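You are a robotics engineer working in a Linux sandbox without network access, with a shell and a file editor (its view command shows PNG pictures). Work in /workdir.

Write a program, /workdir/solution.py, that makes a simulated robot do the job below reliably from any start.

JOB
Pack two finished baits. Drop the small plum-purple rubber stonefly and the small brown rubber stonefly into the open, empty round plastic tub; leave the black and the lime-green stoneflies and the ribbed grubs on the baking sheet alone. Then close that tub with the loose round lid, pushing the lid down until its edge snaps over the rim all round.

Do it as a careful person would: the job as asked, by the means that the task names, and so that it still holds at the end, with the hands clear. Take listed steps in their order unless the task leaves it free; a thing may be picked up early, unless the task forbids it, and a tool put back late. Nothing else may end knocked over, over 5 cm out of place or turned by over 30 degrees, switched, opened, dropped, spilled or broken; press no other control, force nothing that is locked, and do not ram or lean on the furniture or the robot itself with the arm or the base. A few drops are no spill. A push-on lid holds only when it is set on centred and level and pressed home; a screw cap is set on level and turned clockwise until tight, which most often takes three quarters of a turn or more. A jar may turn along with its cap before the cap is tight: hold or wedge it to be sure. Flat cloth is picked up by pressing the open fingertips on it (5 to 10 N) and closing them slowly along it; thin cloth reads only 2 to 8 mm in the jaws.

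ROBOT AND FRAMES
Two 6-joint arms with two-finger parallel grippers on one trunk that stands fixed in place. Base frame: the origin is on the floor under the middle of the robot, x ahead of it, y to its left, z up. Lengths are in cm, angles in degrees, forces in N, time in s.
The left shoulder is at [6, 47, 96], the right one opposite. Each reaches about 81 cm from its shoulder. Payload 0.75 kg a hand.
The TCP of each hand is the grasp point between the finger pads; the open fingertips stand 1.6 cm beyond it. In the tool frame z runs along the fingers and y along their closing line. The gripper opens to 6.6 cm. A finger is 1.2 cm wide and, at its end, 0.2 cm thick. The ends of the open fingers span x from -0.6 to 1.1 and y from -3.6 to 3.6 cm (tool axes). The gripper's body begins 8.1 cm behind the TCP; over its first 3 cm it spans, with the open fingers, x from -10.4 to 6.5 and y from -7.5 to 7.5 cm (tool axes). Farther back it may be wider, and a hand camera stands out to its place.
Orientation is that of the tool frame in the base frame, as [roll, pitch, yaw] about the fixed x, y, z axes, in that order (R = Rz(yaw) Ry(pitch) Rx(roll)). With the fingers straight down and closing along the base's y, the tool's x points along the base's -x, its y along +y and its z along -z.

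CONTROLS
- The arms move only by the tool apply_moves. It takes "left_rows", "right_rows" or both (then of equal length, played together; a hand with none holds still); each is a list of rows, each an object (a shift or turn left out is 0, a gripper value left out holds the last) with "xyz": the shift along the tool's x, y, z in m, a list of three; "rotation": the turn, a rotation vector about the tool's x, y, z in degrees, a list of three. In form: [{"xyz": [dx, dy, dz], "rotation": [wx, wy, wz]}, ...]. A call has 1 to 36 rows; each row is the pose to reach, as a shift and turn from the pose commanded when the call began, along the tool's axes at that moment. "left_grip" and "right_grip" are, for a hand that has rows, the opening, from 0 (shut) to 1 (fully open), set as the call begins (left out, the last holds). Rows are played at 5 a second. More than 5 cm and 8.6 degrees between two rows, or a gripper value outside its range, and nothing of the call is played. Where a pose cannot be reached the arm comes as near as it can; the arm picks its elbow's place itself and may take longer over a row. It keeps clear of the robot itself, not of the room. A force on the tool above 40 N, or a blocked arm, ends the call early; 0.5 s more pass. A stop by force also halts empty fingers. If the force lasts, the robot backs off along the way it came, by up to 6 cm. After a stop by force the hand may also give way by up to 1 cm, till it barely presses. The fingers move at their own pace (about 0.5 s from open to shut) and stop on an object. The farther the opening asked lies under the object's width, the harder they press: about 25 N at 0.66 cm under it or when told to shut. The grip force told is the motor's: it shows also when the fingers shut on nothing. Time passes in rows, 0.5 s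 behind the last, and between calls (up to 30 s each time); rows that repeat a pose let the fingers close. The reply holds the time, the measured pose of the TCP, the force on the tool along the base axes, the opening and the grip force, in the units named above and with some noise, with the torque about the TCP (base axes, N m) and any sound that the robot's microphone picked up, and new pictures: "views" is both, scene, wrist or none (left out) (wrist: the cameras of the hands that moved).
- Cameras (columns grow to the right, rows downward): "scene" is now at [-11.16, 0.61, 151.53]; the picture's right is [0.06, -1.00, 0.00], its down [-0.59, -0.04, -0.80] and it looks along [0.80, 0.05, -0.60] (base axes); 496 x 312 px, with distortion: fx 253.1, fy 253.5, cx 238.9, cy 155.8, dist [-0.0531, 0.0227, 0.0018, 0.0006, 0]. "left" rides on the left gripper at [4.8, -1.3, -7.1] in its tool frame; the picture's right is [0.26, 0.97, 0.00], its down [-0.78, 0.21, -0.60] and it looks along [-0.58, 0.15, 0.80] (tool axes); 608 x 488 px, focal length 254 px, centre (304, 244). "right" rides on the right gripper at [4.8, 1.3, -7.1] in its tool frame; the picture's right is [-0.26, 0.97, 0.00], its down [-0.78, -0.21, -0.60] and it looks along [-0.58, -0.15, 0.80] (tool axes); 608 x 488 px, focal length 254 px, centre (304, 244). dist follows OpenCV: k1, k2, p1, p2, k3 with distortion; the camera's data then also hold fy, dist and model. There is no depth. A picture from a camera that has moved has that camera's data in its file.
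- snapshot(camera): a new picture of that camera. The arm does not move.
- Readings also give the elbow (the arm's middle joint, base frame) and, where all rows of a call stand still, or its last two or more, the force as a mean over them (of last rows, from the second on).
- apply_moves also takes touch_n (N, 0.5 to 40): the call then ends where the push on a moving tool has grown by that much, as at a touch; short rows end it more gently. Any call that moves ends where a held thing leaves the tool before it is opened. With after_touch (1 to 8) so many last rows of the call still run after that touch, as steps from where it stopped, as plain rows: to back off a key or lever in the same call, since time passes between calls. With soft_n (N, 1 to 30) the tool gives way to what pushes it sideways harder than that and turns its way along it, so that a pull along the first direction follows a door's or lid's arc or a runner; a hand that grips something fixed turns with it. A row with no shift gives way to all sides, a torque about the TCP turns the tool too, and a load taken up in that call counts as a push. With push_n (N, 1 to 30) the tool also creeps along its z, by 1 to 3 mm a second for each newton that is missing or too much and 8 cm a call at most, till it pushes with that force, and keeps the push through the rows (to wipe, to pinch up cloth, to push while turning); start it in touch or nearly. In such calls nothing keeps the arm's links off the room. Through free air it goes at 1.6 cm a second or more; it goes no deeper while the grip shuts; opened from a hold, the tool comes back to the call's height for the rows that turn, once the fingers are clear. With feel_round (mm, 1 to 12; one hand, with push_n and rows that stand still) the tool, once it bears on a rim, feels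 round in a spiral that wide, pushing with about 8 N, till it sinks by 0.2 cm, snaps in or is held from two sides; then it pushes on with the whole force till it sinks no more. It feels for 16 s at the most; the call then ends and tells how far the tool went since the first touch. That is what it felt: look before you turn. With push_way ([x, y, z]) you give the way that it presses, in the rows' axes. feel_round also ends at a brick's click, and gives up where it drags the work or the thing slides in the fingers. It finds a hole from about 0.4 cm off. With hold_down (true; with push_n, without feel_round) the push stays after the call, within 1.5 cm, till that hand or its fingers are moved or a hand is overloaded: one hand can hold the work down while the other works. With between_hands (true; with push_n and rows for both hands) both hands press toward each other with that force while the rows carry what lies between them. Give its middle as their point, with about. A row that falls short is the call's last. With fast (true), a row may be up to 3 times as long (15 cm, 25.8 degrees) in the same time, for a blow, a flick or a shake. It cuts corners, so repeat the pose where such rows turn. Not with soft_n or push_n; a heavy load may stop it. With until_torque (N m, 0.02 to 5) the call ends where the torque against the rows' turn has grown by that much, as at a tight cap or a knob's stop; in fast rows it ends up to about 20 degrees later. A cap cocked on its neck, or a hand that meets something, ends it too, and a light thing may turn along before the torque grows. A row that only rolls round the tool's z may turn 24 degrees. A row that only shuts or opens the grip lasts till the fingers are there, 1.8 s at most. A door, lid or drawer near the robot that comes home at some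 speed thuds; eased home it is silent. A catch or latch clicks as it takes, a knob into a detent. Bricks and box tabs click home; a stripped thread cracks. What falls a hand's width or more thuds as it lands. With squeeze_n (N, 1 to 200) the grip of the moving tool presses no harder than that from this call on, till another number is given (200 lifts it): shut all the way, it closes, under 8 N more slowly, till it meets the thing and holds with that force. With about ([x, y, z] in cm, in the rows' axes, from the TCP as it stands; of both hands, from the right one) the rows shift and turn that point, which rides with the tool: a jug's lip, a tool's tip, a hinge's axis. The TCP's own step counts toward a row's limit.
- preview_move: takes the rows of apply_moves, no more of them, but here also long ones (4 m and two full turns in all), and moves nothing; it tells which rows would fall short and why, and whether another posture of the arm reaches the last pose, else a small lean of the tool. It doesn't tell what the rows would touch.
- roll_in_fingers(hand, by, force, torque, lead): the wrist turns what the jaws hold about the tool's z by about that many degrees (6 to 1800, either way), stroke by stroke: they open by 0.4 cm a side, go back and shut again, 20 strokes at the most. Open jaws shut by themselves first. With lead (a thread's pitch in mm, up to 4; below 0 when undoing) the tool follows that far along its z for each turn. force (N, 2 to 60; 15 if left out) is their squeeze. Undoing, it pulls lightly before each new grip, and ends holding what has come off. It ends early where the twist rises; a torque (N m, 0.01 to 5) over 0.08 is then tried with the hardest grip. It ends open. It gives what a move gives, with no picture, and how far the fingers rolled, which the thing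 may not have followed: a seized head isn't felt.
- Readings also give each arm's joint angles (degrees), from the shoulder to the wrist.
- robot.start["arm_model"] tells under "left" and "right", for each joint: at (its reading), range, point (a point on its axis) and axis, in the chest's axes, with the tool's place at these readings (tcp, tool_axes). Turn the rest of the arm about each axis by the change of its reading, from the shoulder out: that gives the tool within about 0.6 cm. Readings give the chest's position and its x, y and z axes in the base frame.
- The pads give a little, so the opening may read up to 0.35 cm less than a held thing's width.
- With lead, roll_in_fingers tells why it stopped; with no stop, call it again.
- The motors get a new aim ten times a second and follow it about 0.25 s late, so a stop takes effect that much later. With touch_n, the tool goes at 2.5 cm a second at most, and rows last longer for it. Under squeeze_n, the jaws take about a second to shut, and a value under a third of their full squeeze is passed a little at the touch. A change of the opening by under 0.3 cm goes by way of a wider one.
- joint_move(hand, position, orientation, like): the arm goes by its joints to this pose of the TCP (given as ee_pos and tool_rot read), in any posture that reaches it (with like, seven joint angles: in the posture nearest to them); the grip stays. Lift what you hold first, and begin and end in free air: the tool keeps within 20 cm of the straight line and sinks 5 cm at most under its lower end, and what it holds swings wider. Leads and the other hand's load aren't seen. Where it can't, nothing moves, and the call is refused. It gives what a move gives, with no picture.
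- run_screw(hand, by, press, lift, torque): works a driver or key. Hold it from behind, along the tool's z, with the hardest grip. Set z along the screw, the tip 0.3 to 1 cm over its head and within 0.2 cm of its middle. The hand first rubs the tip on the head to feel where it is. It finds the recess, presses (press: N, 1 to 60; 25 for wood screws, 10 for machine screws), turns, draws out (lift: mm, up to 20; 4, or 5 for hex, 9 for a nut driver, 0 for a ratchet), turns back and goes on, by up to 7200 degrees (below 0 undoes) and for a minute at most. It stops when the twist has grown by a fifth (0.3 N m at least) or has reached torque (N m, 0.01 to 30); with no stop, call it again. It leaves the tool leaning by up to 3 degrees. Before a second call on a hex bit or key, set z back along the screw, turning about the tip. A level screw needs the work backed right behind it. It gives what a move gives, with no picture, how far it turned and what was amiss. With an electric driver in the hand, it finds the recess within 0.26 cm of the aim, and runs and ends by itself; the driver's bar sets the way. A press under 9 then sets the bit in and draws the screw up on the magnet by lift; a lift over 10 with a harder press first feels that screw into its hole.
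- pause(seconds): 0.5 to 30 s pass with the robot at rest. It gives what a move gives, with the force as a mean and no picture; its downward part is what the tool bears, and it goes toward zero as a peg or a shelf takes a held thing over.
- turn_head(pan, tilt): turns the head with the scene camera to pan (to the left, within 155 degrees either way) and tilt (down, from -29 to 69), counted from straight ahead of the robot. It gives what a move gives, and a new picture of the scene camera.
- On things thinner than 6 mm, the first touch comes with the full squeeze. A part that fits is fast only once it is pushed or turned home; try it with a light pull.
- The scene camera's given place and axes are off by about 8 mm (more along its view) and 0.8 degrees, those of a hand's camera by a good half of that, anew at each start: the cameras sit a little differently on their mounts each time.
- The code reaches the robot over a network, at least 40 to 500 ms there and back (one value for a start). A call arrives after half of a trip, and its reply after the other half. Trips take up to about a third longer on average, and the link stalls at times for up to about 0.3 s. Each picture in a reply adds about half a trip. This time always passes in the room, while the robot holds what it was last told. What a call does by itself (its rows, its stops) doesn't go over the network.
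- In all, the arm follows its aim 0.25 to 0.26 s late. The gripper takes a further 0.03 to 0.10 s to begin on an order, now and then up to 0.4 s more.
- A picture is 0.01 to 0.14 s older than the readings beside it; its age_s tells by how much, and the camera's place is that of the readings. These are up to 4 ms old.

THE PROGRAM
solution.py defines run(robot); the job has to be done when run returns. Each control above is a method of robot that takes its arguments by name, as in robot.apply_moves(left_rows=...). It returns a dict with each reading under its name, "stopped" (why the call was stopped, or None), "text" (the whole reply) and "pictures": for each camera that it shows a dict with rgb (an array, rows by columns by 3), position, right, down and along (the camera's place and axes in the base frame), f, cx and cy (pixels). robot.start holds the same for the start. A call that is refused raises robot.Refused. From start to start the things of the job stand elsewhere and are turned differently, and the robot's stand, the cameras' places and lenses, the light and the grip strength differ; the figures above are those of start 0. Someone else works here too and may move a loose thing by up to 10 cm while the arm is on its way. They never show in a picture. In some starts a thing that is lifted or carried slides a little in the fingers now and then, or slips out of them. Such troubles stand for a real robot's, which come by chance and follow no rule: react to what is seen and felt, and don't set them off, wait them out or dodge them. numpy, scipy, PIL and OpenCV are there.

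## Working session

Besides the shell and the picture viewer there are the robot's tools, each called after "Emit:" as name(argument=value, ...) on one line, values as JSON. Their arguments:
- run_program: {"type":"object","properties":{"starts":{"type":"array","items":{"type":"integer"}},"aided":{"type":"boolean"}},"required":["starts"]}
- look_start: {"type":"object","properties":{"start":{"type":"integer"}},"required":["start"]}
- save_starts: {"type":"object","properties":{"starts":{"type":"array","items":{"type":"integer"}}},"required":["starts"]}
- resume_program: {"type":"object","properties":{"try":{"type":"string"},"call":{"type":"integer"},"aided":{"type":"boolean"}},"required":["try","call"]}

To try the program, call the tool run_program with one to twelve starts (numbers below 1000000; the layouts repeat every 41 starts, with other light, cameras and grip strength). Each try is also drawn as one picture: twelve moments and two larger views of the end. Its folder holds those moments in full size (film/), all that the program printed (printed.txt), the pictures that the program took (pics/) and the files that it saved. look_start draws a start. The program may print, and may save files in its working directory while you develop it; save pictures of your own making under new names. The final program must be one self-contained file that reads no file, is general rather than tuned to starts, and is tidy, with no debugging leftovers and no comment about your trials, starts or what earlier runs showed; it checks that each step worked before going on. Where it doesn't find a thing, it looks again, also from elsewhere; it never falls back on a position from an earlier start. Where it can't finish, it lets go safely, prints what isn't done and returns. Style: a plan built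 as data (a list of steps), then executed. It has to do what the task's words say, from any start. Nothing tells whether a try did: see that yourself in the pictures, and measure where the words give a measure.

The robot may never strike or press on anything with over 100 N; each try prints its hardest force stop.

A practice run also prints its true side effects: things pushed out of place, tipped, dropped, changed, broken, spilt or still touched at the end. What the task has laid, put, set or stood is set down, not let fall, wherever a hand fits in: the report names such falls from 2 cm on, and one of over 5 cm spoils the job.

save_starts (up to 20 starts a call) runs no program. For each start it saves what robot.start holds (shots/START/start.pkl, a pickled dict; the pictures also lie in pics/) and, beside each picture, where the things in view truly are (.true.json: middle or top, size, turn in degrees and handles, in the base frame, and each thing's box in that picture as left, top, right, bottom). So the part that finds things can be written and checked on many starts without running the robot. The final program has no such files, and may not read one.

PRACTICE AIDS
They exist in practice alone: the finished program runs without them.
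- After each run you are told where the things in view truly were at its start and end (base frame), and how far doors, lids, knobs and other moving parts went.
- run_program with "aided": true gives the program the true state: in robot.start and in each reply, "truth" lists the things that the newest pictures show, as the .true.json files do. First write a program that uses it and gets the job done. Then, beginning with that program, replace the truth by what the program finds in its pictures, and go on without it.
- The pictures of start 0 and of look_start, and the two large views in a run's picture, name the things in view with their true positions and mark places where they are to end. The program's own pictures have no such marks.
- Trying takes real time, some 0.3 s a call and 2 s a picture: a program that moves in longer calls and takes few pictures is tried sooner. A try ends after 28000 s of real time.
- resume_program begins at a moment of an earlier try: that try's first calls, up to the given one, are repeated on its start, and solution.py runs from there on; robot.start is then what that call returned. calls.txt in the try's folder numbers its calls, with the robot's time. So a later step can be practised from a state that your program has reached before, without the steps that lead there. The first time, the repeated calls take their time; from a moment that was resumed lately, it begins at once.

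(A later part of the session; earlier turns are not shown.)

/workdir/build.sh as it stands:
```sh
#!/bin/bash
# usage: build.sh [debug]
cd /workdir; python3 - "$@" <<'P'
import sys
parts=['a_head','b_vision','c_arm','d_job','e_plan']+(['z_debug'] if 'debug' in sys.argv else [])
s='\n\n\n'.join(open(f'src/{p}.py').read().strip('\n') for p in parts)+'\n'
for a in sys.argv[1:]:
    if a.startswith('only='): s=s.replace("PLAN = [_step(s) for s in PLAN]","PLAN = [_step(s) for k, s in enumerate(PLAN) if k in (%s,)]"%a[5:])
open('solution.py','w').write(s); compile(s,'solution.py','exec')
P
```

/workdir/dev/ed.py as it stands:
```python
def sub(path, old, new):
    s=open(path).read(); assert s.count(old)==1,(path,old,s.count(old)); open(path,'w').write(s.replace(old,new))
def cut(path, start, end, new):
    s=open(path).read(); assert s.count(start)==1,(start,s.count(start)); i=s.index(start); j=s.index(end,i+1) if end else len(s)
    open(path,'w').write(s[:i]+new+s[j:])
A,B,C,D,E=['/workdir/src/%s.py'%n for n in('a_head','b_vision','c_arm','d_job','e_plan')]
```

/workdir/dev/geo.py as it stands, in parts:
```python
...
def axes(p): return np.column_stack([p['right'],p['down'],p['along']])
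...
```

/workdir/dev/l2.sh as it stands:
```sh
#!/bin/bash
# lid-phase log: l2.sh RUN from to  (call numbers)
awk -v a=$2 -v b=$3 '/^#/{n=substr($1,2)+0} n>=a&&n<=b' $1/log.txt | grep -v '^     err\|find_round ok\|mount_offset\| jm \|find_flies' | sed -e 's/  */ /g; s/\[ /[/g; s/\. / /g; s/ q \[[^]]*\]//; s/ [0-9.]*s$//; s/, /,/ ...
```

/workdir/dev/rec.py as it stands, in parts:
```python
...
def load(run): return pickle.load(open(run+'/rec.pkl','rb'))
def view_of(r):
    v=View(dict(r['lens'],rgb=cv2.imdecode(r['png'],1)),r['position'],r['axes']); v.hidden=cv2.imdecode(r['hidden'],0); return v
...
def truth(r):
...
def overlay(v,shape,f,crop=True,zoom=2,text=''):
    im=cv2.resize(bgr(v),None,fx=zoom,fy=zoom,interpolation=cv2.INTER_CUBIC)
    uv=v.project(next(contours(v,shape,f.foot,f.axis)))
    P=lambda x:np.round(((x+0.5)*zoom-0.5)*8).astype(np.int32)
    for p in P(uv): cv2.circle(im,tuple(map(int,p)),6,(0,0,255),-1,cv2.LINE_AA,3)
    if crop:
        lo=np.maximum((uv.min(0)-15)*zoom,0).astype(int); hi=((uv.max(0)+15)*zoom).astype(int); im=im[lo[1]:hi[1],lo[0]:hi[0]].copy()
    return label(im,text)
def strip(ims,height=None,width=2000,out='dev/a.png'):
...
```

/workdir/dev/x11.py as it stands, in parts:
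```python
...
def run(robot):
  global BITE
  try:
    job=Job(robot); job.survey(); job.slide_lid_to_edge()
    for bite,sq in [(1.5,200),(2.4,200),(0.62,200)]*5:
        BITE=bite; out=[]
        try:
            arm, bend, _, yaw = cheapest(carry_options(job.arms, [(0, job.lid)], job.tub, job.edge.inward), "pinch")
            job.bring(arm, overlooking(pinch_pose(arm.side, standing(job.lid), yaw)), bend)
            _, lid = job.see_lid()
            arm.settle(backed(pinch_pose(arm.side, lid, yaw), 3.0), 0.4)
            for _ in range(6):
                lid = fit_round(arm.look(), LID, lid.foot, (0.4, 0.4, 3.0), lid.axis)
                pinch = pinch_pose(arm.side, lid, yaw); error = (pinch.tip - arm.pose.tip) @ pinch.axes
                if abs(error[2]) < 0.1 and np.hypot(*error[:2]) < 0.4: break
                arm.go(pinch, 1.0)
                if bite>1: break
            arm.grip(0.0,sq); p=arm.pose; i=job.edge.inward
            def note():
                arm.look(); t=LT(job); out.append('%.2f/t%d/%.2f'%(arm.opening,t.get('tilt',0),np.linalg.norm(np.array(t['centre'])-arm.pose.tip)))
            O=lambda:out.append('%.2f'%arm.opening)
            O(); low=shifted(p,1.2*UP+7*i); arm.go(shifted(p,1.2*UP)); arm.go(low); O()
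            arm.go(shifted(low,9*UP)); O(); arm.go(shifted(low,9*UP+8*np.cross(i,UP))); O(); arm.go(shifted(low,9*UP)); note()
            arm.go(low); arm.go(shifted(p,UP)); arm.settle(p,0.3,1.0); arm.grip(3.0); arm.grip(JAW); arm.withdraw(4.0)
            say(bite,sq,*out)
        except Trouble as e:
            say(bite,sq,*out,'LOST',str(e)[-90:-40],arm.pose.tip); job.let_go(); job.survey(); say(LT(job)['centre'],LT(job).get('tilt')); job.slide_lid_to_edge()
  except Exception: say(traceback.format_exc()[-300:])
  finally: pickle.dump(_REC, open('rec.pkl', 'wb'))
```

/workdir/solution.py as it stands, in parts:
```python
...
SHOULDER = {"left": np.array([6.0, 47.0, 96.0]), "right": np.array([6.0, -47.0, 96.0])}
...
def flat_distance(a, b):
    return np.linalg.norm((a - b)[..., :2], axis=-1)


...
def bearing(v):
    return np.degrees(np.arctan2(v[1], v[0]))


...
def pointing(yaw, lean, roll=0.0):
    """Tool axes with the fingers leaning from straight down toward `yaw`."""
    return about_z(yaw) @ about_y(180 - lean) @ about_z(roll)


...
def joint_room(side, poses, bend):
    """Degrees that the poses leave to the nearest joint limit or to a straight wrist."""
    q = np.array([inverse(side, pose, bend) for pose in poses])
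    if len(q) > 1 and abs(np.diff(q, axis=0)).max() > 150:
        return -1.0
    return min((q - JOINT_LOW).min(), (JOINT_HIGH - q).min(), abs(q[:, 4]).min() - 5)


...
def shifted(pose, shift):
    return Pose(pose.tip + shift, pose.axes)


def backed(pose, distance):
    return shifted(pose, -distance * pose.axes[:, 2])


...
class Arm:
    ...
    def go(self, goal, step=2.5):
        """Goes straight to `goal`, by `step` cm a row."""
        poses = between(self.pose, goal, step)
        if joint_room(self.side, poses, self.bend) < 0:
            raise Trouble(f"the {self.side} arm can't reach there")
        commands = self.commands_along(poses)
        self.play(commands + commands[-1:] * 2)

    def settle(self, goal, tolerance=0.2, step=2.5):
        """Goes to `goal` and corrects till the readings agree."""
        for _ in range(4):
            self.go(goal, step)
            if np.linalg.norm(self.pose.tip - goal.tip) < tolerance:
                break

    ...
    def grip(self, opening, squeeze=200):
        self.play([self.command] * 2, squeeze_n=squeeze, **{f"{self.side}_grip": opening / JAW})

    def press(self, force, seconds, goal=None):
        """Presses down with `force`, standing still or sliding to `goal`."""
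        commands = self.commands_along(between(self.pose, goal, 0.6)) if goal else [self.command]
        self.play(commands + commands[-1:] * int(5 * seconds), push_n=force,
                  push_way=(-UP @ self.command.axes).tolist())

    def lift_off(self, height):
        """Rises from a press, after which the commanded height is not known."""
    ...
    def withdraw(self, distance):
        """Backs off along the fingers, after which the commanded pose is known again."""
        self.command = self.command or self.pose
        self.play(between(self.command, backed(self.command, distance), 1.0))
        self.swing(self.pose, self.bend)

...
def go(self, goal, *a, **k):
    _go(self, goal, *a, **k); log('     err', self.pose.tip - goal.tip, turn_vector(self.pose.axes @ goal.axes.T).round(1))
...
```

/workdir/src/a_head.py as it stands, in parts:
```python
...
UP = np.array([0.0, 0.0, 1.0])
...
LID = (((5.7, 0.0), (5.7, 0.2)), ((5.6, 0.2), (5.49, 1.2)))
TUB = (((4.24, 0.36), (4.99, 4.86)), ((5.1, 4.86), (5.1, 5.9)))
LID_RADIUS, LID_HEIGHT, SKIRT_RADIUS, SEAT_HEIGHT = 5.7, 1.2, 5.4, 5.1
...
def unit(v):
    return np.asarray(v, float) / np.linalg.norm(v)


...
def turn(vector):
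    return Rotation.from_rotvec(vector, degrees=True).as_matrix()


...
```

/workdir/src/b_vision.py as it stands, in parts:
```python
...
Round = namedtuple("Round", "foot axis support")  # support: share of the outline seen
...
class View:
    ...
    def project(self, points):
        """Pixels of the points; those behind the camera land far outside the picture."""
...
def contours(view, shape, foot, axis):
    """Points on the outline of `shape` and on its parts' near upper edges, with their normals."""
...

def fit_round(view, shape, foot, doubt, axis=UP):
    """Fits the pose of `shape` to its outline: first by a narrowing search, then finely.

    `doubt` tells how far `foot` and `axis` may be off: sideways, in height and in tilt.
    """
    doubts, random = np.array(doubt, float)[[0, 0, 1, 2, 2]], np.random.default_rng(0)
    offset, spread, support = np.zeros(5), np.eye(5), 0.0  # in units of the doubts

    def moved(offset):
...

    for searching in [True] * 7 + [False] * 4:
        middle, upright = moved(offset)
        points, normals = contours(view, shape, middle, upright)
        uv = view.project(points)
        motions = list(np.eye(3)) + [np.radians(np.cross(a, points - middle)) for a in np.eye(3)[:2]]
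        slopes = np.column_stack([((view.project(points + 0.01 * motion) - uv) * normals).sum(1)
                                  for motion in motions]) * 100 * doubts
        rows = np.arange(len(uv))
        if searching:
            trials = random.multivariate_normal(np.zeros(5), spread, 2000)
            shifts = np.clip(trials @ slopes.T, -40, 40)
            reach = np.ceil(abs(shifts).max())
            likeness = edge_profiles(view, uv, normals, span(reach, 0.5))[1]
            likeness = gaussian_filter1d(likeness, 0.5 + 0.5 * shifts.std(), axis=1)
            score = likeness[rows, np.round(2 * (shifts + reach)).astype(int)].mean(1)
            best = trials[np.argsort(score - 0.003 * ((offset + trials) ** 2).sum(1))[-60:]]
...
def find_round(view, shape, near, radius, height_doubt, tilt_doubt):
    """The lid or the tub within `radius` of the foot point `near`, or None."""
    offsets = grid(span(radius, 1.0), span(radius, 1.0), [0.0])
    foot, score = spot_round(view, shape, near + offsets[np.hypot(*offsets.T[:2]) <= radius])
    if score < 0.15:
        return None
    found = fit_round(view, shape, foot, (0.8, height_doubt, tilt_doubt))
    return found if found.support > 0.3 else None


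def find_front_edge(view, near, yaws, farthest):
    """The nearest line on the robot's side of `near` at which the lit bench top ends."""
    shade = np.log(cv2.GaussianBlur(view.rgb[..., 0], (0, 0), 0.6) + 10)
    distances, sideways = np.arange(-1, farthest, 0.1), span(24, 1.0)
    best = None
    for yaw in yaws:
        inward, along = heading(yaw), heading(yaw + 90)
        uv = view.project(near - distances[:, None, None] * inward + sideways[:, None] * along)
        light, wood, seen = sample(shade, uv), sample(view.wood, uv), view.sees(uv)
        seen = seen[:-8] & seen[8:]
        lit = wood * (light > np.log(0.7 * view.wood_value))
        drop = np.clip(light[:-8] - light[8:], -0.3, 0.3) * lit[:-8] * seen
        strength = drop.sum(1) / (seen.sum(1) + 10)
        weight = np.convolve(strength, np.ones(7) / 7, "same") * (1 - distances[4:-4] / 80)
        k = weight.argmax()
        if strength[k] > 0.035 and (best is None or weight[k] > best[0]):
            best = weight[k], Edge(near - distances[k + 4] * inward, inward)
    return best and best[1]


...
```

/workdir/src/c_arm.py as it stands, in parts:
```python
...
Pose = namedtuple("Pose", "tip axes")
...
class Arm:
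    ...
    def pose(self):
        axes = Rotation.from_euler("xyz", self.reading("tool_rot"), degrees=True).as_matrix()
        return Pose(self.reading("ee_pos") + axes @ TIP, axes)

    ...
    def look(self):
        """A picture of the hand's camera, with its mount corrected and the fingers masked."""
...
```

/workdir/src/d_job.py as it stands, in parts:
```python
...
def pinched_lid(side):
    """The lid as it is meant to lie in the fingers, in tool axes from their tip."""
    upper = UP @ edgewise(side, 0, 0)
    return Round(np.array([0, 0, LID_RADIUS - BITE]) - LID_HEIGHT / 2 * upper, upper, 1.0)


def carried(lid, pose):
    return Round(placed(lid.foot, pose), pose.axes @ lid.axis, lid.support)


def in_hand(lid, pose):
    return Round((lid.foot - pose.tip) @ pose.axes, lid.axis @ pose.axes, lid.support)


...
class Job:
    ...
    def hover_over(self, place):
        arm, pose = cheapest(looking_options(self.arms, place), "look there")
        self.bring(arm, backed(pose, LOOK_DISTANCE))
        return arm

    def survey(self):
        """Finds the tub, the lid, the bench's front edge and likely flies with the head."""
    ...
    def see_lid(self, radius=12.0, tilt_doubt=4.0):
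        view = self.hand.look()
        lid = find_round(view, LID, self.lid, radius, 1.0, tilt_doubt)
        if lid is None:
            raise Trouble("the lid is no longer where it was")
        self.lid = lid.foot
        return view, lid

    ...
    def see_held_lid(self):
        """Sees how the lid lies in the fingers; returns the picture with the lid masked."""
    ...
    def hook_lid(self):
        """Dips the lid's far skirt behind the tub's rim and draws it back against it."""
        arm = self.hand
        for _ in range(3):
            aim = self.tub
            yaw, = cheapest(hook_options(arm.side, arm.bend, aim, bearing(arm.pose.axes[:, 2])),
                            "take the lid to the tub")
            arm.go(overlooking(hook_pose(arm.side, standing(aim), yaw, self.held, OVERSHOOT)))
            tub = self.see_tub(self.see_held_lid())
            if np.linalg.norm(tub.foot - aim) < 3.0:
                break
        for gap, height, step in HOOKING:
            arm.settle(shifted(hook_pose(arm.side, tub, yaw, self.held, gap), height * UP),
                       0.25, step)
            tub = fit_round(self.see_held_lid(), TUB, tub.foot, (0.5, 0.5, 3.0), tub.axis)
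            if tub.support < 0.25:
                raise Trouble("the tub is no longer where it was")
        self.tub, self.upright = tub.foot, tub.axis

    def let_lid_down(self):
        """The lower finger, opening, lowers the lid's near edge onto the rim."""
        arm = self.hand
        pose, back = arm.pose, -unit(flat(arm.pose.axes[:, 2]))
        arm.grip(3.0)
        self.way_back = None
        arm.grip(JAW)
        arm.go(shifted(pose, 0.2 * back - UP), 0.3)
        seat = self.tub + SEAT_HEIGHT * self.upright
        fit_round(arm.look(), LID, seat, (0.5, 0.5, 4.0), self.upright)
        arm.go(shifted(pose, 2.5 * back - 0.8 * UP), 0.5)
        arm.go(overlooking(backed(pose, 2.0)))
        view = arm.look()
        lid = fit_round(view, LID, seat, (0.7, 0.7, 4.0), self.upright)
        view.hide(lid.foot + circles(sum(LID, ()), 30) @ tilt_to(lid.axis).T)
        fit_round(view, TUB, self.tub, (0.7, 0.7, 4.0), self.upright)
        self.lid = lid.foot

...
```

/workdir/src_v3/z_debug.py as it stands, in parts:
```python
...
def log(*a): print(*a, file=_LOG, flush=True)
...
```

```bash
cd /workdir; tail -n 25 runs/032_start*/out.txt
```

```text
==> runs/032_start3/out.txt <==
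1.5 200 0.99 0.94 0.93 0.96 0.96/t8/5.37
2.4 200 0.85 0.68 0.63 0.63 0.63/t17/4.52
0.62 200 1.10 1.10 1.10 1.10 1.07/t6/6.19
1.5 200 0.95 0.94 0.93 0.93 0.90/t11/5.29
2.4 200 0.82 0.67 0.63 0.63 0.63/t16/4.56
0.62 200 1.08 1.06 1.06 1.06 1.06/t11/6.11
1.5 200 0.96 0.95 0.95 0.95 0.94/t8/5.30
2.4 200 0.83 0.62 0.62 0.62 0.59/t21/4.59
0.62 200 1.11 1.04 1.04 1.02 1.05/t18/6.25
1.5 200 0.94 0.93 0.91 0.90 0.89/t13/5.29
2.4 200 0.78 0.65 0.65 0.65 0.65/t16/4.52
0.62 200 1.09 1.05 1.05 1.05 1.05/t7/6.28
1.5 200 0.95 0.95 0.95 0.94 0.94/t9/5.36
2.4 200 0.82 0.67 0.66 0.61 0.60/t21/4.49
0.62 200 1.07 1.07 0.00 LOST ow 1 (left hand): the held thing left the tool; th [ 27.6   -3.25 106.67]
[0, 0, 0] -1

==> runs/032_start7/out.txt <==
1.5 200 0.98 0.95 0.95 0.97 0.97/t7/4.69
2.4 200 0.84 0.69 0.66 0.66 0.66/t18/3.79
0.62 200 1.12 1.12 LOST w 7 (right hand): the held thing left the tool; th [ 39.17 -22.39 106.12]
[44.7, -21.5, 94.6] 0
1.5 200 0.99 0.92 0.73 0.73 0.73/t45/5.12
2.4 200 0.86 0.70 0.66 0.66 0.66/t14/3.62
0.62 200 1.06 1.06 1.06 1.06 1.06/t4/5.59
1.5 200 1.03 0.97 0.97 0.97 1.00/t6/4.71
2.4 200 0.86 0.72 0.71 0.71 0.71/t15/3.66
0.62 200 1.08 1.05 1.04 1.04 1.04/t15/5.69
1.5 200 1.00 0.99 0.99 0.99 0.97/t6/4.72
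2.4 200 0.89 0.68 0.67 0.67 0.67/t15/3.61
0.62 200 LOST  [ 27.16 -23.81 102.97]
.slide_lid_to_edge()
                                                                         ~~~~~~~~~~^^
  File "solution.py", line 903, in survey
    raise Trouble("the tub, the lid or the bench's edge is not to be seen")
<run_path>.Trouble: the tub, the lid or the bench's edge is not to be seen
```

```bash
cd /workdir && for f in 2 3; do echo "--- x$f"; awk '/^def run/{p=1} p' dev/x$f.py | grep -v 'except\|finally\|try:\|def run' | cut -c1-200; done; for r in 012 013 014 015 016 017; do echo "$r: $(grep -h '^BITE\|^PINCH_PITCH\|^HOOK_PITCH\|^LID_BITE' runs/${r}_start1/solution.py | cut -c1-60 | tr '\n' ';')"; done
```

```text
--- x2
    job=Job(robot); job.arms[1].bend=-1; job.arms[1].park(); arm=job.hand=job.arms[0]; tub=T(job)['tub']; h=heading(30)
    job.look_at(at_height(tub,99)-2*h); arm.travel(Pose(at_height(tub,107)-7*h,pointing(30,0))); arm.look(); t=T(job)
    d=unit(flat(t['tub']-t['lid'])); off=np.array([-0.8,-0.95,0.2])
    arm.grip(0)
    a=Pose(at_height(t['lid'],98.2)-8*d+off,arm.pose.axes); arm.go(shifted(a,5*UP)); arm.settle(a)
    n=np.linalg.norm(flat(t['tub']-t['lid']))
    for s in np.arange(1.5,n+3.0,0.6): arm.go(shifted(a,s*d),0.3); T(job)
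    arm.look()
    arm.go(shifted(a,(n+0.5)*d)); T(job); arm.go(shifted(a,8*UP)); arm.look()
--- x3
    job=Job(robot); A=job.arms[1]; A.bend=-1; A.parked=True; B=job.hand=job.arms[0]; h=heading(30)
    A.swing(A.pose,-1); t=T(job)
    off=np.array([-0.8,-0.95,0.2])
    p=Pose(t['lid']+2.5*h+off,pointing(-50,0))
    B.travel(backed(p,11)); B.look(); B.grip(0); B.settle(shifted(p,1.5*UP),0.3); T(job)
    B.play([B.command]*10,push_n=2,push_way=(-UP@B.command.axes).tolist(),hold_down=True); T(job)
    job.hand=A; g=A.pose
    for s in (1,2,3,4):
        A.go(shifted(g,-s*h+0.1*s*UP),0.5,free=False); T(job); A.look()
    A.go(shifted(g,-8*h+4*UP)); T(job); A.look()
    job.hand=B; B.lift_off(3); T(job); B.look()
    t=T(job); B.grip(5.3)
    for yaw in (-50,40,-5,-95):
        B.settle(Pose(t['lid']+off+2*UP,pointing(yaw,0)),0.3); B.press(18,3); T(job); B.lift_off(2); T(job)
012: BITE = 1.7  # how far the fingertips reach over the lid's ri;PINCH_PITCH, HOOK_PITCH = 6, 18;
013: BITE = 1.7  # how far the fingertips reach over the lid's ri;PINCH_PITCH, HOOK_PITCH = 6, 18;
014: BITE = 1.7  # how far the fingertips reach over the lid's ri;PINCH_PITCH, HOOK_PITCH = 6, 18;
015: BITE = 1.7  # how far the fingertips reach over the lid's ri;PINCH_PITCH, HOOK_PITCH = 6, 18;
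016: BITE = 1.7  # how far the fingertips reach over the lid's ri;PINCH_PITCH, HOOK_PITCH = 6, 18;
017: BITE = 1.7  # how far the fingertips reach over the lid's ri;PINCH_PITCH, HOOK_PITCH = 6, 18;BITE=0.6; HOOK_PITCH=12;
```

```bash
cd /workdir && for r in 013 014 015; do echo "== $r: $(awk '/^def run/{c++} c>=2' runs/${r}_start1/solution.py | tail -12 | grep -m1 'job=Job' | cut -c1-100)"; grep -i 'tub' runs/${r}_start1/log.txt | grep -i lid | tail -9 | cut -c1-130 | sed 's/  */ /g'; done
```

```text
== 013: 
#8 snapshot scene pl[48.0, 14.9, 94.3] y144 tub[32.2, 14.2, 97.1] t1 br[45.3, 20.6, 94.3] y-118 lid[29.9, 13.0, 101.5] t16
#9 snapshot right pl[48.0, 14.9, 94.3] y144 tub[32.2, 14.2, 97.1] t1 br[45.3, 20.6, 94.3] y-118 lid[29.9, 13.0, 101.5] t16
#11 snapshot scene pl[48.0, 14.9, 94.3] y144 tub[32.2, 14.2, 97.0] t0 br[45.3, 20.6, 94.3] y-118 lid[29.6, 12.5, 100.3] t7
#12 snapshot right pl[48.0, 14.9, 94.3] y144 tub[32.2, 14.2, 97.0] t0 br[45.3, 20.6, 94.3] y-118 lid[29.6, 12.5, 100.2] t7
#14 snapshot scene pl[48.0, 14.9, 94.3] y144 tub[32.2, 14.2, 97.0] t0 br[45.3, 20.6, 94.3] y-118 lid[29.6, 12.5, 100.0] t13
#15 snapshot right pl[48.0, 14.9, 94.3] y144 tub[32.2, 14.2, 97.0] t0 br[45.3, 20.6, 94.3] y-118 lid[29.6, 12.5, 100.0] t13
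#17 snapshot scene pl[48.0, 14.9, 94.3] y144 tub[32.2, 14.2, 97.0] t0 br[45.3, 20.6, 94.3] y-118 lid[29.6, 12.5, 100.0] t13
#18 snapshot right pl[48.0, 14.9, 94.3] y144 tub[32.2, 14.2, 97.0] t0 br[45.3, 20.6, 94.3] y-118 lid[29.6, 12.5, 100.0] t13
#20 snapshot right pl[48.0, 14.9, 94.3] y144 tub[32.2, 14.2, 97.0] t0 br[45.3, 20.6, 94.3] y-118 lid[29.6, 12.5, 100.0] t13
== 014:     job=Job(robot); job.arms[1].bend=-1; job.arms[1].park(); arm=job.hand=job.arms[0]; tub=T(job)['t
#20 snapshot scene pl[48.0, 14.9, 94.3] y144 tub[32.6, 14.5, 97.0] t0 br[45.3, 20.6, 94.3] y-118 lid[30.1, 12.9, 100.1] t14
#22 snapshot scene pl[48.0, 14.9, 94.3] y144 tub[32.9, 14.7, 97.0] t0 br[45.3, 20.6, 94.3] y-118 lid[30.6, 13.2, 100.3] t19
#24 snapshot scene pl[48.0, 14.9, 94.3] y144 tub[33.3, 15.0, 97.0] t0 br[45.3, 20.6, 94.3] y-118 lid[31.1, 13.5, 100.0] t12
#26 snapshot scene pl[48.0, 14.9, 94.3] y144 tub[33.8, 15.3, 97.0] t0 br[45.3, 20.6, 94.3] y-118 lid[31.6, 13.9, 100.3] t18
#28 snapshot scene pl[48.0, 14.9, 94.3] y144 tub[34.2, 15.6, 97.0] t0 br[45.3, 20.6, 94.3] y-118 lid[32.1, 14.2, 100.1] t13
#30 snapshot scene pl[48.0, 14.9, 94.3] y144 tub[34.6, 15.9, 97.0] t0 br[45.3, 20.6, 94.3] y-118 lid[32.7, 14.6, 100.2] t14
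#31 snapshot left tub[34.6, 15.9, 97.0] t0 lid[32.7, 14.6, 100.2] t14
#33 snapshot scene tub[34.6, 15.9, 97.0] t0 lid[32.7, 14.7, 100.1] t11
#35 snapshot left tub[34.6, 15.9, 97.0] t0 lid[32.7, 14.7, 100.1] t11
== 015: 
#27 snapshot scene pl[48.0, 14.9, 94.3] y144 tub[20.7, 9.7, 86.7] t29 br[45.3, 20.6, 94.3] y-118 lid[22.4, 9.7, 98.4] t84
#28 snapshot right pl[48.0, 14.9, 94.3] y144 tub[20.6, 10.0, 86.7] t34 br[45.3, 20.6, 94.3] y-118 lid[18.0, 13.8, 91.3] t134
#31 snapshot scene pl[48.0, 14.9, 94.3] y144 tub[20.7, 10.0, 86.6] t35 br[45.3, 20.6, 94.3] y-118 lid[16.5, 15.6, 87.6] t136
#32 snapshot left pl[48.0, 14.9, 94.3] y144 tub[20.7, 10.0, 86.6] t35 br[45.3, 20.6, 94.3] y-118 lid[16.5, 15.6, 87.6] t136
#33 snapshot scene pl[48.0, 14.9, 94.3] y144 tub[20.7, 10.0, 86.6] t35 br[45.3, 20.6, 94.3] y-118 lid[16.4, 15.6, 87.6] t136
#40 snapshot scene pl[48.0, 14.9, 94.3] y144 tub[20.7, 9.5, 86.5] t46 br[45.3, 20.6, 94.3] y-118 lid[10.4, 14.6, 83.9] t180
#44 snapshot scene pl[48.0, 14.9, 94.3] y144 tub[20.7, 9.5, 86.5] t45 br[45.3, 20.6, 94.3] y-118 lid[10.4, 14.6, 83.9] t180
#49 snapshot scene pl[48.0, 14.9, 94.3] y144 tub[20.7, 10.4, 86.6] t43 br[45.3, 20.6, 94.3] y-118 lid[10.5, 14.6, 84.2] t175
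#53 snapshot scene pl[48.0, 14.9, 94.3] y144 tub[20.7, 11.3, 86.6] t39 br[45.3, 20.6, 94.3] y-118 lid[10.3, 14.9, 83.9] t180
```

```bash
cd /workdir && cp -r src src_v4 && python3 - <<'P'
exec(open('dev/ed.py').read())
cut(B,"def fit_round(","        rows = np.arange(len(uv))",'''def doubt(sideways, height, tilt):
    """The five ways in which a standing thing may be off: rows of a shift and a turn."""
    return np.eye(5, 6) * [sideways, sideways, height, tilt, tilt, 0]


def fit_round(view, shape, guess, doubts, pivot=None):
    """Fits the pose of `shape` to its outline: first by a narrowing search, then finely.

    The rows of `doubts` tell how far the `guess` may be off; their turns are about `pivot`.
    """
    pivot, random = guess.foot if pivot is None else pivot, np.random.default_rng(0)
    offset, spread, support = np.zeros(5), np.eye(5), 0.0  # in units of the doubts

    def moved(offset):
        shift, rotation = offset @ doubts[:, :3], turn(offset @ doubts[:, 3:])
        return pivot + shift + rotation @ (guess.foot - pivot), rotation @ guess.axis

    for searching in [True] * 7 + [False] * 4:
        points, normals = contours(view, shape, *moved(offset))
        uv = view.project(points)
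        motions = [row[:3] + np.radians(np.cross(row[3:], points - pivot)) for row in doubts]
        slopes = np.column_stack([((view.project(points + 0.01 * motion) - uv) * normals).sum(1)
                                  for motion in motions]) * 100
''')
sub(B,"fit_round(view, shape, foot, (0.8, height_doubt, tilt_doubt))","fit_round(view, shape, Round(foot, UP, 1.0), doubt(0.8, height_doubt, tilt_doubt))")
sub(B,"def find_front_edge(",'''def fit_held_lid(view, guess, hand):
    """The lid in the fingers of the `hand`, where it may have drooped or swung aside."""
    sideways, across, along = hand.axes.T
    doubts = np.zeros((5, 6))
    doubts[:3, :3], doubts[3:, 3:] = (0.4 * sideways, 0.08 * across, 0.1 * along), (6 * sideways, along)
    return fit_round(view, LID, guess, doubts, guess.foot - LID_RADIUS * unit(guess.foot - hand.tip))


def find_front_edge(''')
sub(D,"fit_round(arm.look(), LID, lid.foot, (0.4, 0.4, 3.0), lid.axis)","fit_round(arm.look(), LID, lid, doubt(0.4, 0.4, 3.0))")
sub(D,"fit_round(self.see_held_lid(), TUB, tub.foot, (0.5, 0.5, 3.0), tub.axis)","fit_round(self.see_held_lid(), TUB, tub, doubt(0.5, 0.5, 3.0))")
P
cat > dev/t_held2.py <<'P'
exec(open('dev/rec.py').read().split("if __name__")[0])
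ims=[]
for run,bites in [a.split(':') for a in sys.argv[1:]]:
    seen=set(); out=[]
    for r in load('runs/'+run):
        if r['f']=='look' and 0.5<r['opening']<1.3 and ('lid' in r['step'] or not r['step']) and r['n'] not in seen:
            seen.add(r['n']); v=view_of(r); pose=Pose(*r['pose']); s=r['side']; T=truth(r).get('lid')
            if not T or T.get('tilt',0)>90: continue
            BITE=float(bites) if bites!='a' else (0.55 if r['opening']>1.015 else 1.45 if r['opening']>0.72 else 2.3)
            if os.environ.get('UNMASK'): v.hidden[:]=0
            f=fit_held_lid(v,carried(pinched_lid(s),pose),pose); h=in_hand(f,pose)
            pitch=np.degrees(np.arcsin(-pose.axes[2,2]))
            out.append('%d:%.0f/%.0f x%.2f s%.2f'%(r['n'],np.degrees(np.arcsin(h.axis[2])),T.get('tilt',0)-pitch,h.foot[0],f.support))
            if str(r['n']) in os.environ.get('SHOW','').split(','): ims.append(overlay(v,LID,f,zoom=2,text=r['n']))
    print(run,' | '.join(out[:16]))
if ims: strip(ims,520,1500)
P
python3 dev/t_held2.py 030_start7:0.5 030_start0:0.55 028_start3:0.55 032_start7:a 032_start3:a; echo; UNMASK=1 python3 dev/t_held2.py 030_start7:0.5 030_start0:0.55 028_start3:0.55 032_start7:a 032_start3:a
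```

```text
030_start7 110:-1/0 x-0.00 s0.67 | 148:-0/1 x0.04 s0.65 | 151:4/4 x0.02 s0.59
030_start0 
028_start3 116:2/5 x-0.40 s0.58 | 119:6/9 x-0.40 s0.49 | 121:6/9 x-0.43 s0.49 | 123:7/10 x-0.41 s0.53 | 125:6/9 x-0.39 s0.52 | 127:7/9 x-0.43 s0.54
032_start7 54:2/4 x0.03 s0.32 | 73:8/15 x0.63 s0.36 | 137:2/42 x0.06 s0.24 | 156:8/11 x0.71 s0.38 | 177:1/1 x-0.10 s0.56 | 196:2/2 x-0.11 s0.41 | 216:7/12 x0.72 s0.42 | 237:2/12 x0.71 s0.35 | 256:3/3 x-0.03 s0.41 | 275:7/12 x0.69 s0.45
032_start3 77:3/6 x-0.31 s0.56 | 97:12/15 x-0.14 s0.59 | 120:2/5 x-0.29 s0.51 | 139:7/10 x-0.06 s0.53 | 159:12/15 x-0.24 s0.57 | 183:6/9 x0.26 s0.60 | 203:4/6 x-0.20 s0.58 | 223:16/20 x-0.15 s0.54 | 247:13/16 x0.05 s0.61 | 266:7/11 x-0.20 s0.59 | 287:9/15 x-0.25 s0.48 | 314:3/5 x0.05 s0.60 | 333:5/8 x-0.33 s0.57 | 353:17/19 x0.21 s0.59

030_start7 110:-2/0 x0.00 s0.83 | 148:-0/1 x0.05 s0.81 | 151:4/4 x0.06 s0.77
030_start0 
028_start3 116:2/5 x-0.39 s0.78 | 119:7/9 x-0.39 s0.71 | 121:7/9 x-0.41 s0.72 | 123:7/10 x-0.41 s0.72 | 125:7/9 x-0.39 s0.72 | 127:7/9 x-0.42 s0.74
032_start7 54:5/4 x-0.19 s0.54 | 73:17/15 x0.45 s0.76 | 137:7/42 x0.29 s0.47 | 156:9/11 x0.73 s0.65 | 177:0/1 x-0.10 s0.73 | 196:4/2 x-0.13 s0.56 | 216:9/12 x0.74 s0.69 | 237:6/12 x-0.19 s0.69 | 256:3/3 x-0.03 s0.55 | 275:12/12 x0.23 s0.81
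032_start3 77:3/6 x-0.30 s0.76 | 97:12/15 x-0.14 s0.78 | 120:2/5 x-0.29 s0.68 | 139:7/10 x-0.05 s0.76 | 159:12/15 x-0.24 s0.78 | 183:6/9 x0.26 s0.75 | 203:4/6 x-0.19 s0.77 | 223:16/20 x-0.16 s0.65 | 247:13/16 x0.07 s0.81 | 266:8/11 x-0.18 s0.85 | 287:11/15 x-0.24 s0.79 | 314:3/5 x0.07 s0.70 | 333:5/8 x-0.32 s0.78 | 353:17/19 x0.21 s0.77
```

```bash
cd /workdir && sed -i "s/            if not T or T.get('tilt',0)>90: continue/            T=T or {}/" dev/t_held2.py && SHOW=148,54,137,196,237,73 UNMASK=1 python3 dev/t_held2.py 030_start0:0.55 032_start7:a | cut -c1-260
```

```text
030_start0 145:-2/172 x0.02 s0.58 | 148:-2/155 x0.04 s0.62 | 173:-2/172 x0.08 s0.58 | 176:-3/155 x0.20 s0.62 | 201:-2/172 x0.13 s0.58 | 204:-2/155 x0.24 s0.65 | 229:-1/171 x-0.05 s0.58 | 232:-2/154 x0.03 s0.64 | 257:-2/172 x-0.08 s0.60 | 260:-2/155 x0.11 s0.67
032_start7 54:5/4 x-0.19 s0.54 | 73:17/15 x0.45 s0.76 | 137:7/42 x0.29 s0.47 | 156:9/11 x0.73 s0.65 | 177:0/1 x-0.10 s0.73 | 196:4/2 x-0.13 s0.56 | 216:9/12 x0.74 s0.69 | 237:6/12 x-0.19 s0.69 | 256:3/3 x-0.03 s0.55 | 275:12/12 x0.23 s0.81
```

View /workdir/dev/a.png

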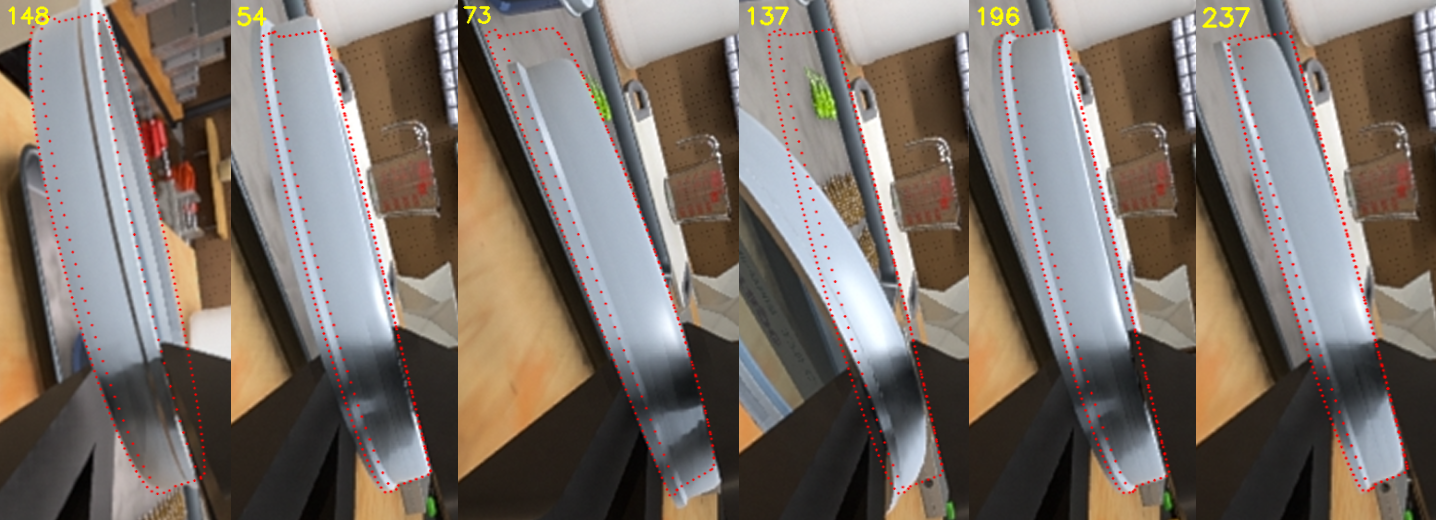

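```bash
cd /workdir && awk '/^#/{n=$1} /^== slide/{print n}' runs/030_start0/log.txt | head -2; dev/l2.sh runs/030_start0 58 100 | grep -v 'right [01]' | sed 's/tub\[[^]]*\] t0//' | head -52
```

```text
#56
#107
#58 r22 tip [60.81 -14.64 101.86] op 6.63
#59 S   lid[68.6,-9.2,94.6] t0
 fit [68.54 -9.17 93.32] axis [0 2.1] sup 0.99
#60 r5 tip [62.88 -13.13 99.51] op 6.63
#62 r6 tip [67.1 -10.59 96.11] op 2.61
#63 r13 push_n: 7 tip [67.44 -10.38 95.24] op 2.58 [15.7,9.1,12.2]
#64 r18 push_n: 7 tip [62.06 -15.52 94.05] op 2.55 [18.2,12.8,9.9]
#65 r3 tip [61.74 -15.92 94.04] op 2.59
#66 r3 tip [61.55 -16.38 94.04] op 2.59
#67 r3 tip [61.68 -16.36 95.78] op 2.59
#69 r7 tip [57.03 -19.21 103.23] op 2.59
#71 S   lid[68.6,-9.1,94.6] t0
 fit [68.69 -9.51 93.23] axis [-0 2.] sup 0.80
#72 r7 tip [60.22 -15.25 101.19] op 6.59
#73 S   lid[68.6,-9.1,94.6] t0
 fit [68.59 -8.98 93.26] axis [0 2.1] sup 0.98
#74 r5 tip [62.82 -12.97 99.46] op 6.59
#76 r6 tip [67.26 -10.46 95.89] op 2.61
#77 r13 push_n: 7 tip [67.6 -10.26 95.22] op 2.57 [17.9,11.1,13.0]
#78 r19 push_n: 7 tip [62.15 -15.5 94.04] op 2.56 [17.6,13.0,10.3]
#79 r3 tip [61.84 -15.86 94.04] op 2.6
#80 r3 tip [61.64 -16.32 94.03] op 2.58
#81 r3 tip [61.75 -16.39 95.78] op 2.58
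#83 r7 tip [56.86 -19.21 103.09] op 2.58
#85 S   lid[68.7,-9.0,94.6] t0
 fit [68.65 -9.48 93.26] axis [-0 2.1] sup 0.81
#86 r7 tip [60.12 -15.21 101.29] op 6.63
#87 S   lid[68.7,-9.0,94.6] t0
 fit [68.6 -8.91 93.26] axis [0.1 2 ] sup 1.00
#88 r5 tip [62.89 -12.86 99.39] op 6.63
#90 r6 tip [67.08 -10.32 95.97] op 2.6
#91 r13 push_n: 7 tip [67.47 -10.08 95.21] op 2.58 [19.3,11.8,11.4]
#92 r19 push_n: 7 tip [61.89 -15.31 94.04] op 2.56 [15.9,13.2,11.2]
#93 r3 tip [61.62 -15.7 94.05] op 2.56
#94 r2 tip [61.38 -16.11 94.06] op 2.57
#95 r2 tip [61.48 -16.26 95.57] op 2.6
#96 r1 tip [61.58 -16.2 96.01] op 2.6
#98 r7 tip [56.97 -19.02 103.13] op 2.6
#100 S   lid[68.7,-9.0,94.6] t0
 fit [68.71 -9.42 93.24] axis [-0.1 2.1] sup 0.80
!! TROUBLE the lid does not follow the fingers
```

```bash
cd /workdir && dev/l2.sh runs/030_start0 110 134 | grep -v 'right [01]' | sed 's/tub\[[^]]*\] t0//' | head -40; for r in 028_start2 028_start3 029_start1 029_start4 029_start5 029_start6 030_start7 030_start8 030_start10; do python3 - $r <<'P'
import sys,re,numpy as np
L=open('runs/%s/log.txt'%sys.argv[1]).read().split('== slide the lid')[1].split('== pinch')[0].split('\n'); out=[]; last=None; P=[]
for l in L:
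    m=re.search(r'lid\[([^]]*)\]',l)
    if m:
        p=np.array(eval(m.group(1)))
        if len(P)==2: out.append('lean%.0f finger %.1f lid %.1f'%(P[0][1],np.linalg.norm((P[1][0]-P[0][0])[:2]),np.linalg.norm(p-last))); P=[]
        last=p
    if 'push_n' in l:
        q=np.array(re.search(r'q \[([^]]*)\]',l).group(1).split(),float); P.append((np.array(re.search(r'tip \[([^]]*)\]',l).group(1).split(),float),180-q[1]-q[2]-q[4]))
print(sys.argv[1],' | '.join(out))
P
done
```

```text
#110 S   lid[68.7,-9.0,94.6] t0
 fit [68.6 -8.99 93.33] axis [0.1 2.2] sup 0.99
#111 r5 tip [62.81 -12.88 99.34] op 6.59
#113 r6 tip [67.14 -10.26 96.12] op 2.61
#114 r13 push_n: 7 tip [67.63 -10.02 95.23] op 2.59 [18.6,11.4,14.2]
#115 r19 push_n: 7 tip [62.23 -15.18 94.06] op 2.58 [16.0,11.7,11.6]
#116 r3 tip [61.96 -15.53 94.05] op 2.57
#117 r3 tip [61.74 -15.95 94.06] op 2.58
#118 r3 tip [61.83 -16.01 95.69] op 2.62
#120 r7 tip [56.88 -19.15 103.18] op 2.62
#122 S   lid[62.3,-15.8,94.6] t180
 fit [62.74 -16.06 93.29] axis [-1.2 1 ] sup 0.69
 find_front_edge [57.72 -21.08 93.29] 45.0
#123 r6 tip [60.35 -15.52 100.47] op 6.59
#125 r6 tip [64.3 -14.62 96.04] op 2.61
#126 r13 push_n: 7 tip [64.61 -14.48 94.4 ] op 2.59 [13.6,9.5,13.8]
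#127 r12 push_n: 7 tip [61.97 -17.02 94.4 ] op 2.55 [16.8,11.6,12.1]
#128 r3 tip [61.58 -17.44 94.45] op 2.59
#129 r2 tip [61.53 -17.69 95.31] op 2.6
#130 r2 tip [61.53 -17.74 95.91] op 2.6
#131 r1 tip [61.6 -17.72 96.34] op 2.6
#133 r8 tip [55.37 -22.18 103.93] op 2.6
028_start2 lean6 finger 9.7 lid 9.7 | lean2 finger 3.0 lid 3.1 | lean1 finger 0.4 lid 0.8
028_start3 lean4 finger 8.2 lid 8.2 | lean1 finger 4.2 lid 4.5 | lean0 finger 1.0 lid 1.3 | lean1 finger 0.6 lid 0.7
029_start1 lean6 finger 7.8 lid 7.8 | lean1 finger 4.7 lid 4.9
029_start4 lean4 finger 10.0 lid 9.9 | lean4 finger 3.3 lid 3.5
029_start5 lean2 finger 7.5 lid 7.8 | lean0 finger 5.0 lid 5.2
029_start6 lean9 finger 10.3 lid 10.4 | lean2 finger 2.1 lid 2.5
030_start7 lean1 finger 9.6 lid 9.5 | lean1 finger 4.0 lid 4.2 | lean1 finger 1.1 lid 1.3
030_start8 lean5 finger 7.5 lid 7.6 | lean6 finger 5.9 lid 6.1 | lean0 finger 1.7 lid 1.9
030_start10 lean0 finger 13.6 lid 13.3 | lean0 finger 5.1 lid 5.5 | lean0 finger 1.1 lid 1.6 | lean1 finger 0.2 lid 0.4
```

```bash
cd /workdir && cat > dev/xh.py <<'P'
_OUT=open('out.txt','w')
def say(*a): print(*a,file=_OUT,flush=True)
def TT(job,name='tub lid',z=99.9):
    for t in job.link.reply.get('truth') or []:
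        if t['name']==name and not(t['centre'][2]==z and not t.get('tilt')): return np.array(t['centre']),t.get('tilt',0)
    return np.zeros(3),-1
def LT(job): return TT(job)
def BT(job): return TT(job,'bait tub',97.4)
def run(robot):
  try: exp(robot)
  except Exception: say(traceback.format_exc()[-400:])
  finally: pickle.dump(_REC, open('rec.pkl', 'wb'))
P
cat > dev/x12.py <<'P'
def exp(robot):
    job=Job(robot); job.survey(); arm=job.hover_over(job.lid); job.see_lid(); last=LT(job)[0]
    for lean,roll,op in [(50,0,0.0),(40,0,2.6),(45,90,2.6),(45,-90,0.0),(40,45,2.6),(35,0,2.6),(30,0,2.6),(25,0,2.6),(20,0,2.6)]:
        yaw=bearing(job.lid-SHOULDER[arm.side]); ax=pointing(yaw,lean,roll); i=job.edge.inward
        for back in np.arange(0,3.6,0.5):
            pose=Pose(job.lid+1.2*UP-back*i+(op/2*np.sin(np.radians(lean))*abs(np.sin(np.radians(roll))))*UP,ax)
            if joint_room(arm.side,[shifted(pose,2.2*UP),pose],1)>0.5: break
        else: say(lean,roll,'out of reach'); continue
        try:
            arm.go(backed(shifted(pose,2*UP),3)); arm.grip(op); arm.settle(shifted(pose,1.7*UP),0.4); arm.press(6,2.4); a=arm.pose
            arm.press(6,0.6,shifted(a,-1.6*i)); b=arm.pose; arm.lift_off(2); arm.go(backed(shifted(pose,2*UP),5)); arm.look(); now=LT(job)[0]
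            say(lean,roll,op,'back',back,'z %.2f finger %.1f lid %.1f'%(a.tip[2],flat_distance(a.tip,b.tip),flat_distance(now,last)),now)
            if now.any(): job.lid=job.lid+now-last; last=now
        except Trouble as e: say(lean,roll,e); arm.withdraw(4)
P
sed -i 's/fit_round(arm.look(), LID, seat, (0.5, 0.5, 4.0), self.upright)/pass/' src/d_job.py; ./build.sh debug; cat dev/xh.py dev/x12.py >> solution.py
```

```text
(no output)
```

Emit:
run_program(starts=[0], aided=true)

```text
start 0: the program ran to its end; ended at 138 s after 90 calls; force stops 0; side effects: none; picture: runs/033_start0/film.png
truly, at the start (base frame, cm): plum stonefly middle [54.7, 14.6, 94.3], turned 140.0 degrees; bait tub middle [46.1, 1.4, 97.0], turned 109.0 degrees; brown stonefly middle [36.6, 15.2, 94.3], turned 14.0 degrees
truly, at the end (base frame, cm): plum stonefly middle [54.7, 14.6, 94.3], turned 140.0 degrees; bait tub middle [46.1, 1.4, 97.0], turned 109.0 degrees; brown stonefly middle [36.6, 15.2, 94.3], turned 14.0 degrees; tub lid middle [61.9, -16.2, 94.6], turned -46.0 degrees; hook drawer middle [58.9, 2.9, 83.5], slid to 0.0 (shut 0.0, open 30.0); amber grub middle [84.2, 8.1, 94.9]; tool drawer middle [89.1, -27.4, 83.5], slid to 0.0 (shut 0.0, open 30.0); tub lid middle [69.4, 19.5, 99.9], turned -45.0 degrees; olive grub middle [91.0, 3.2, 94.9], turned -43.0 degrees; jug cap middle [67.1, 20.4, 101.2], turned -45.0 degrees; plastisol puck middle [69.4, 19.5, 96.7], turned -45.0 degrees; bait tub middle [69.4, 19.5, 97.4], turned -45.0 degrees; olive grub middle [86.7, 9.5, 94.9], turned -43.0 degrees; olive grub middle [92.4, 4.5, 94.9], turned -44.0 degrees; olive grub middle [88.1, 10.9, 94.9], turned -43.0 degrees; olive grub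 middle [93.9, 5.8, 94.9], turned -43.0 degrees
truly, parts that move: hook drawer slides from 0 (shut) to 300 (open) mm: 0 at the start, 0 to 0 on the way, 0 at the end; tool drawer slides from 0 (shut) to 300 (open) mm: 0 at the start, 0 to 0 on the way, 0 at the end
```

```bash
cd /workdir; cat runs/033_start0/out.txt
```

```text
50 0 0.0 back 0.0 z 95.22 finger 1.3 lid 0.0 [68.6 -9.2 94.6]
40 0 2.6 back 2.0 z 95.22 finger 1.4 lid 1.3 [ 67.7 -10.2  94.6]
45 90 2.6 back 0.0 z 95.87 finger 1.3 lid 1.4 [ 66.7 -11.2  94.6]
45 -90 the right arm can't reach there
40 45 2.6 back 0.0 z 95.76 finger 1.3 lid 1.4 [ 65.7 -12.2  94.6]
35 0 2.6 back 0.0 z 95.21 finger 1.4 lid 1.3 [ 64.8 -13.2  94.6]
30 0 2.6 back 0.5 z 95.21 finger 1.4 lid 1.4 [ 63.8 -14.2  94.6]
25 0 2.6 back 1.0 z 95.21 finger 1.3 lid 1.3 [ 62.9 -15.2  94.6]
20 0 2.6 back 2.0 z 95.22 finger 1.4 lid 1.4 [ 61.9 -16.2  94.6]
```

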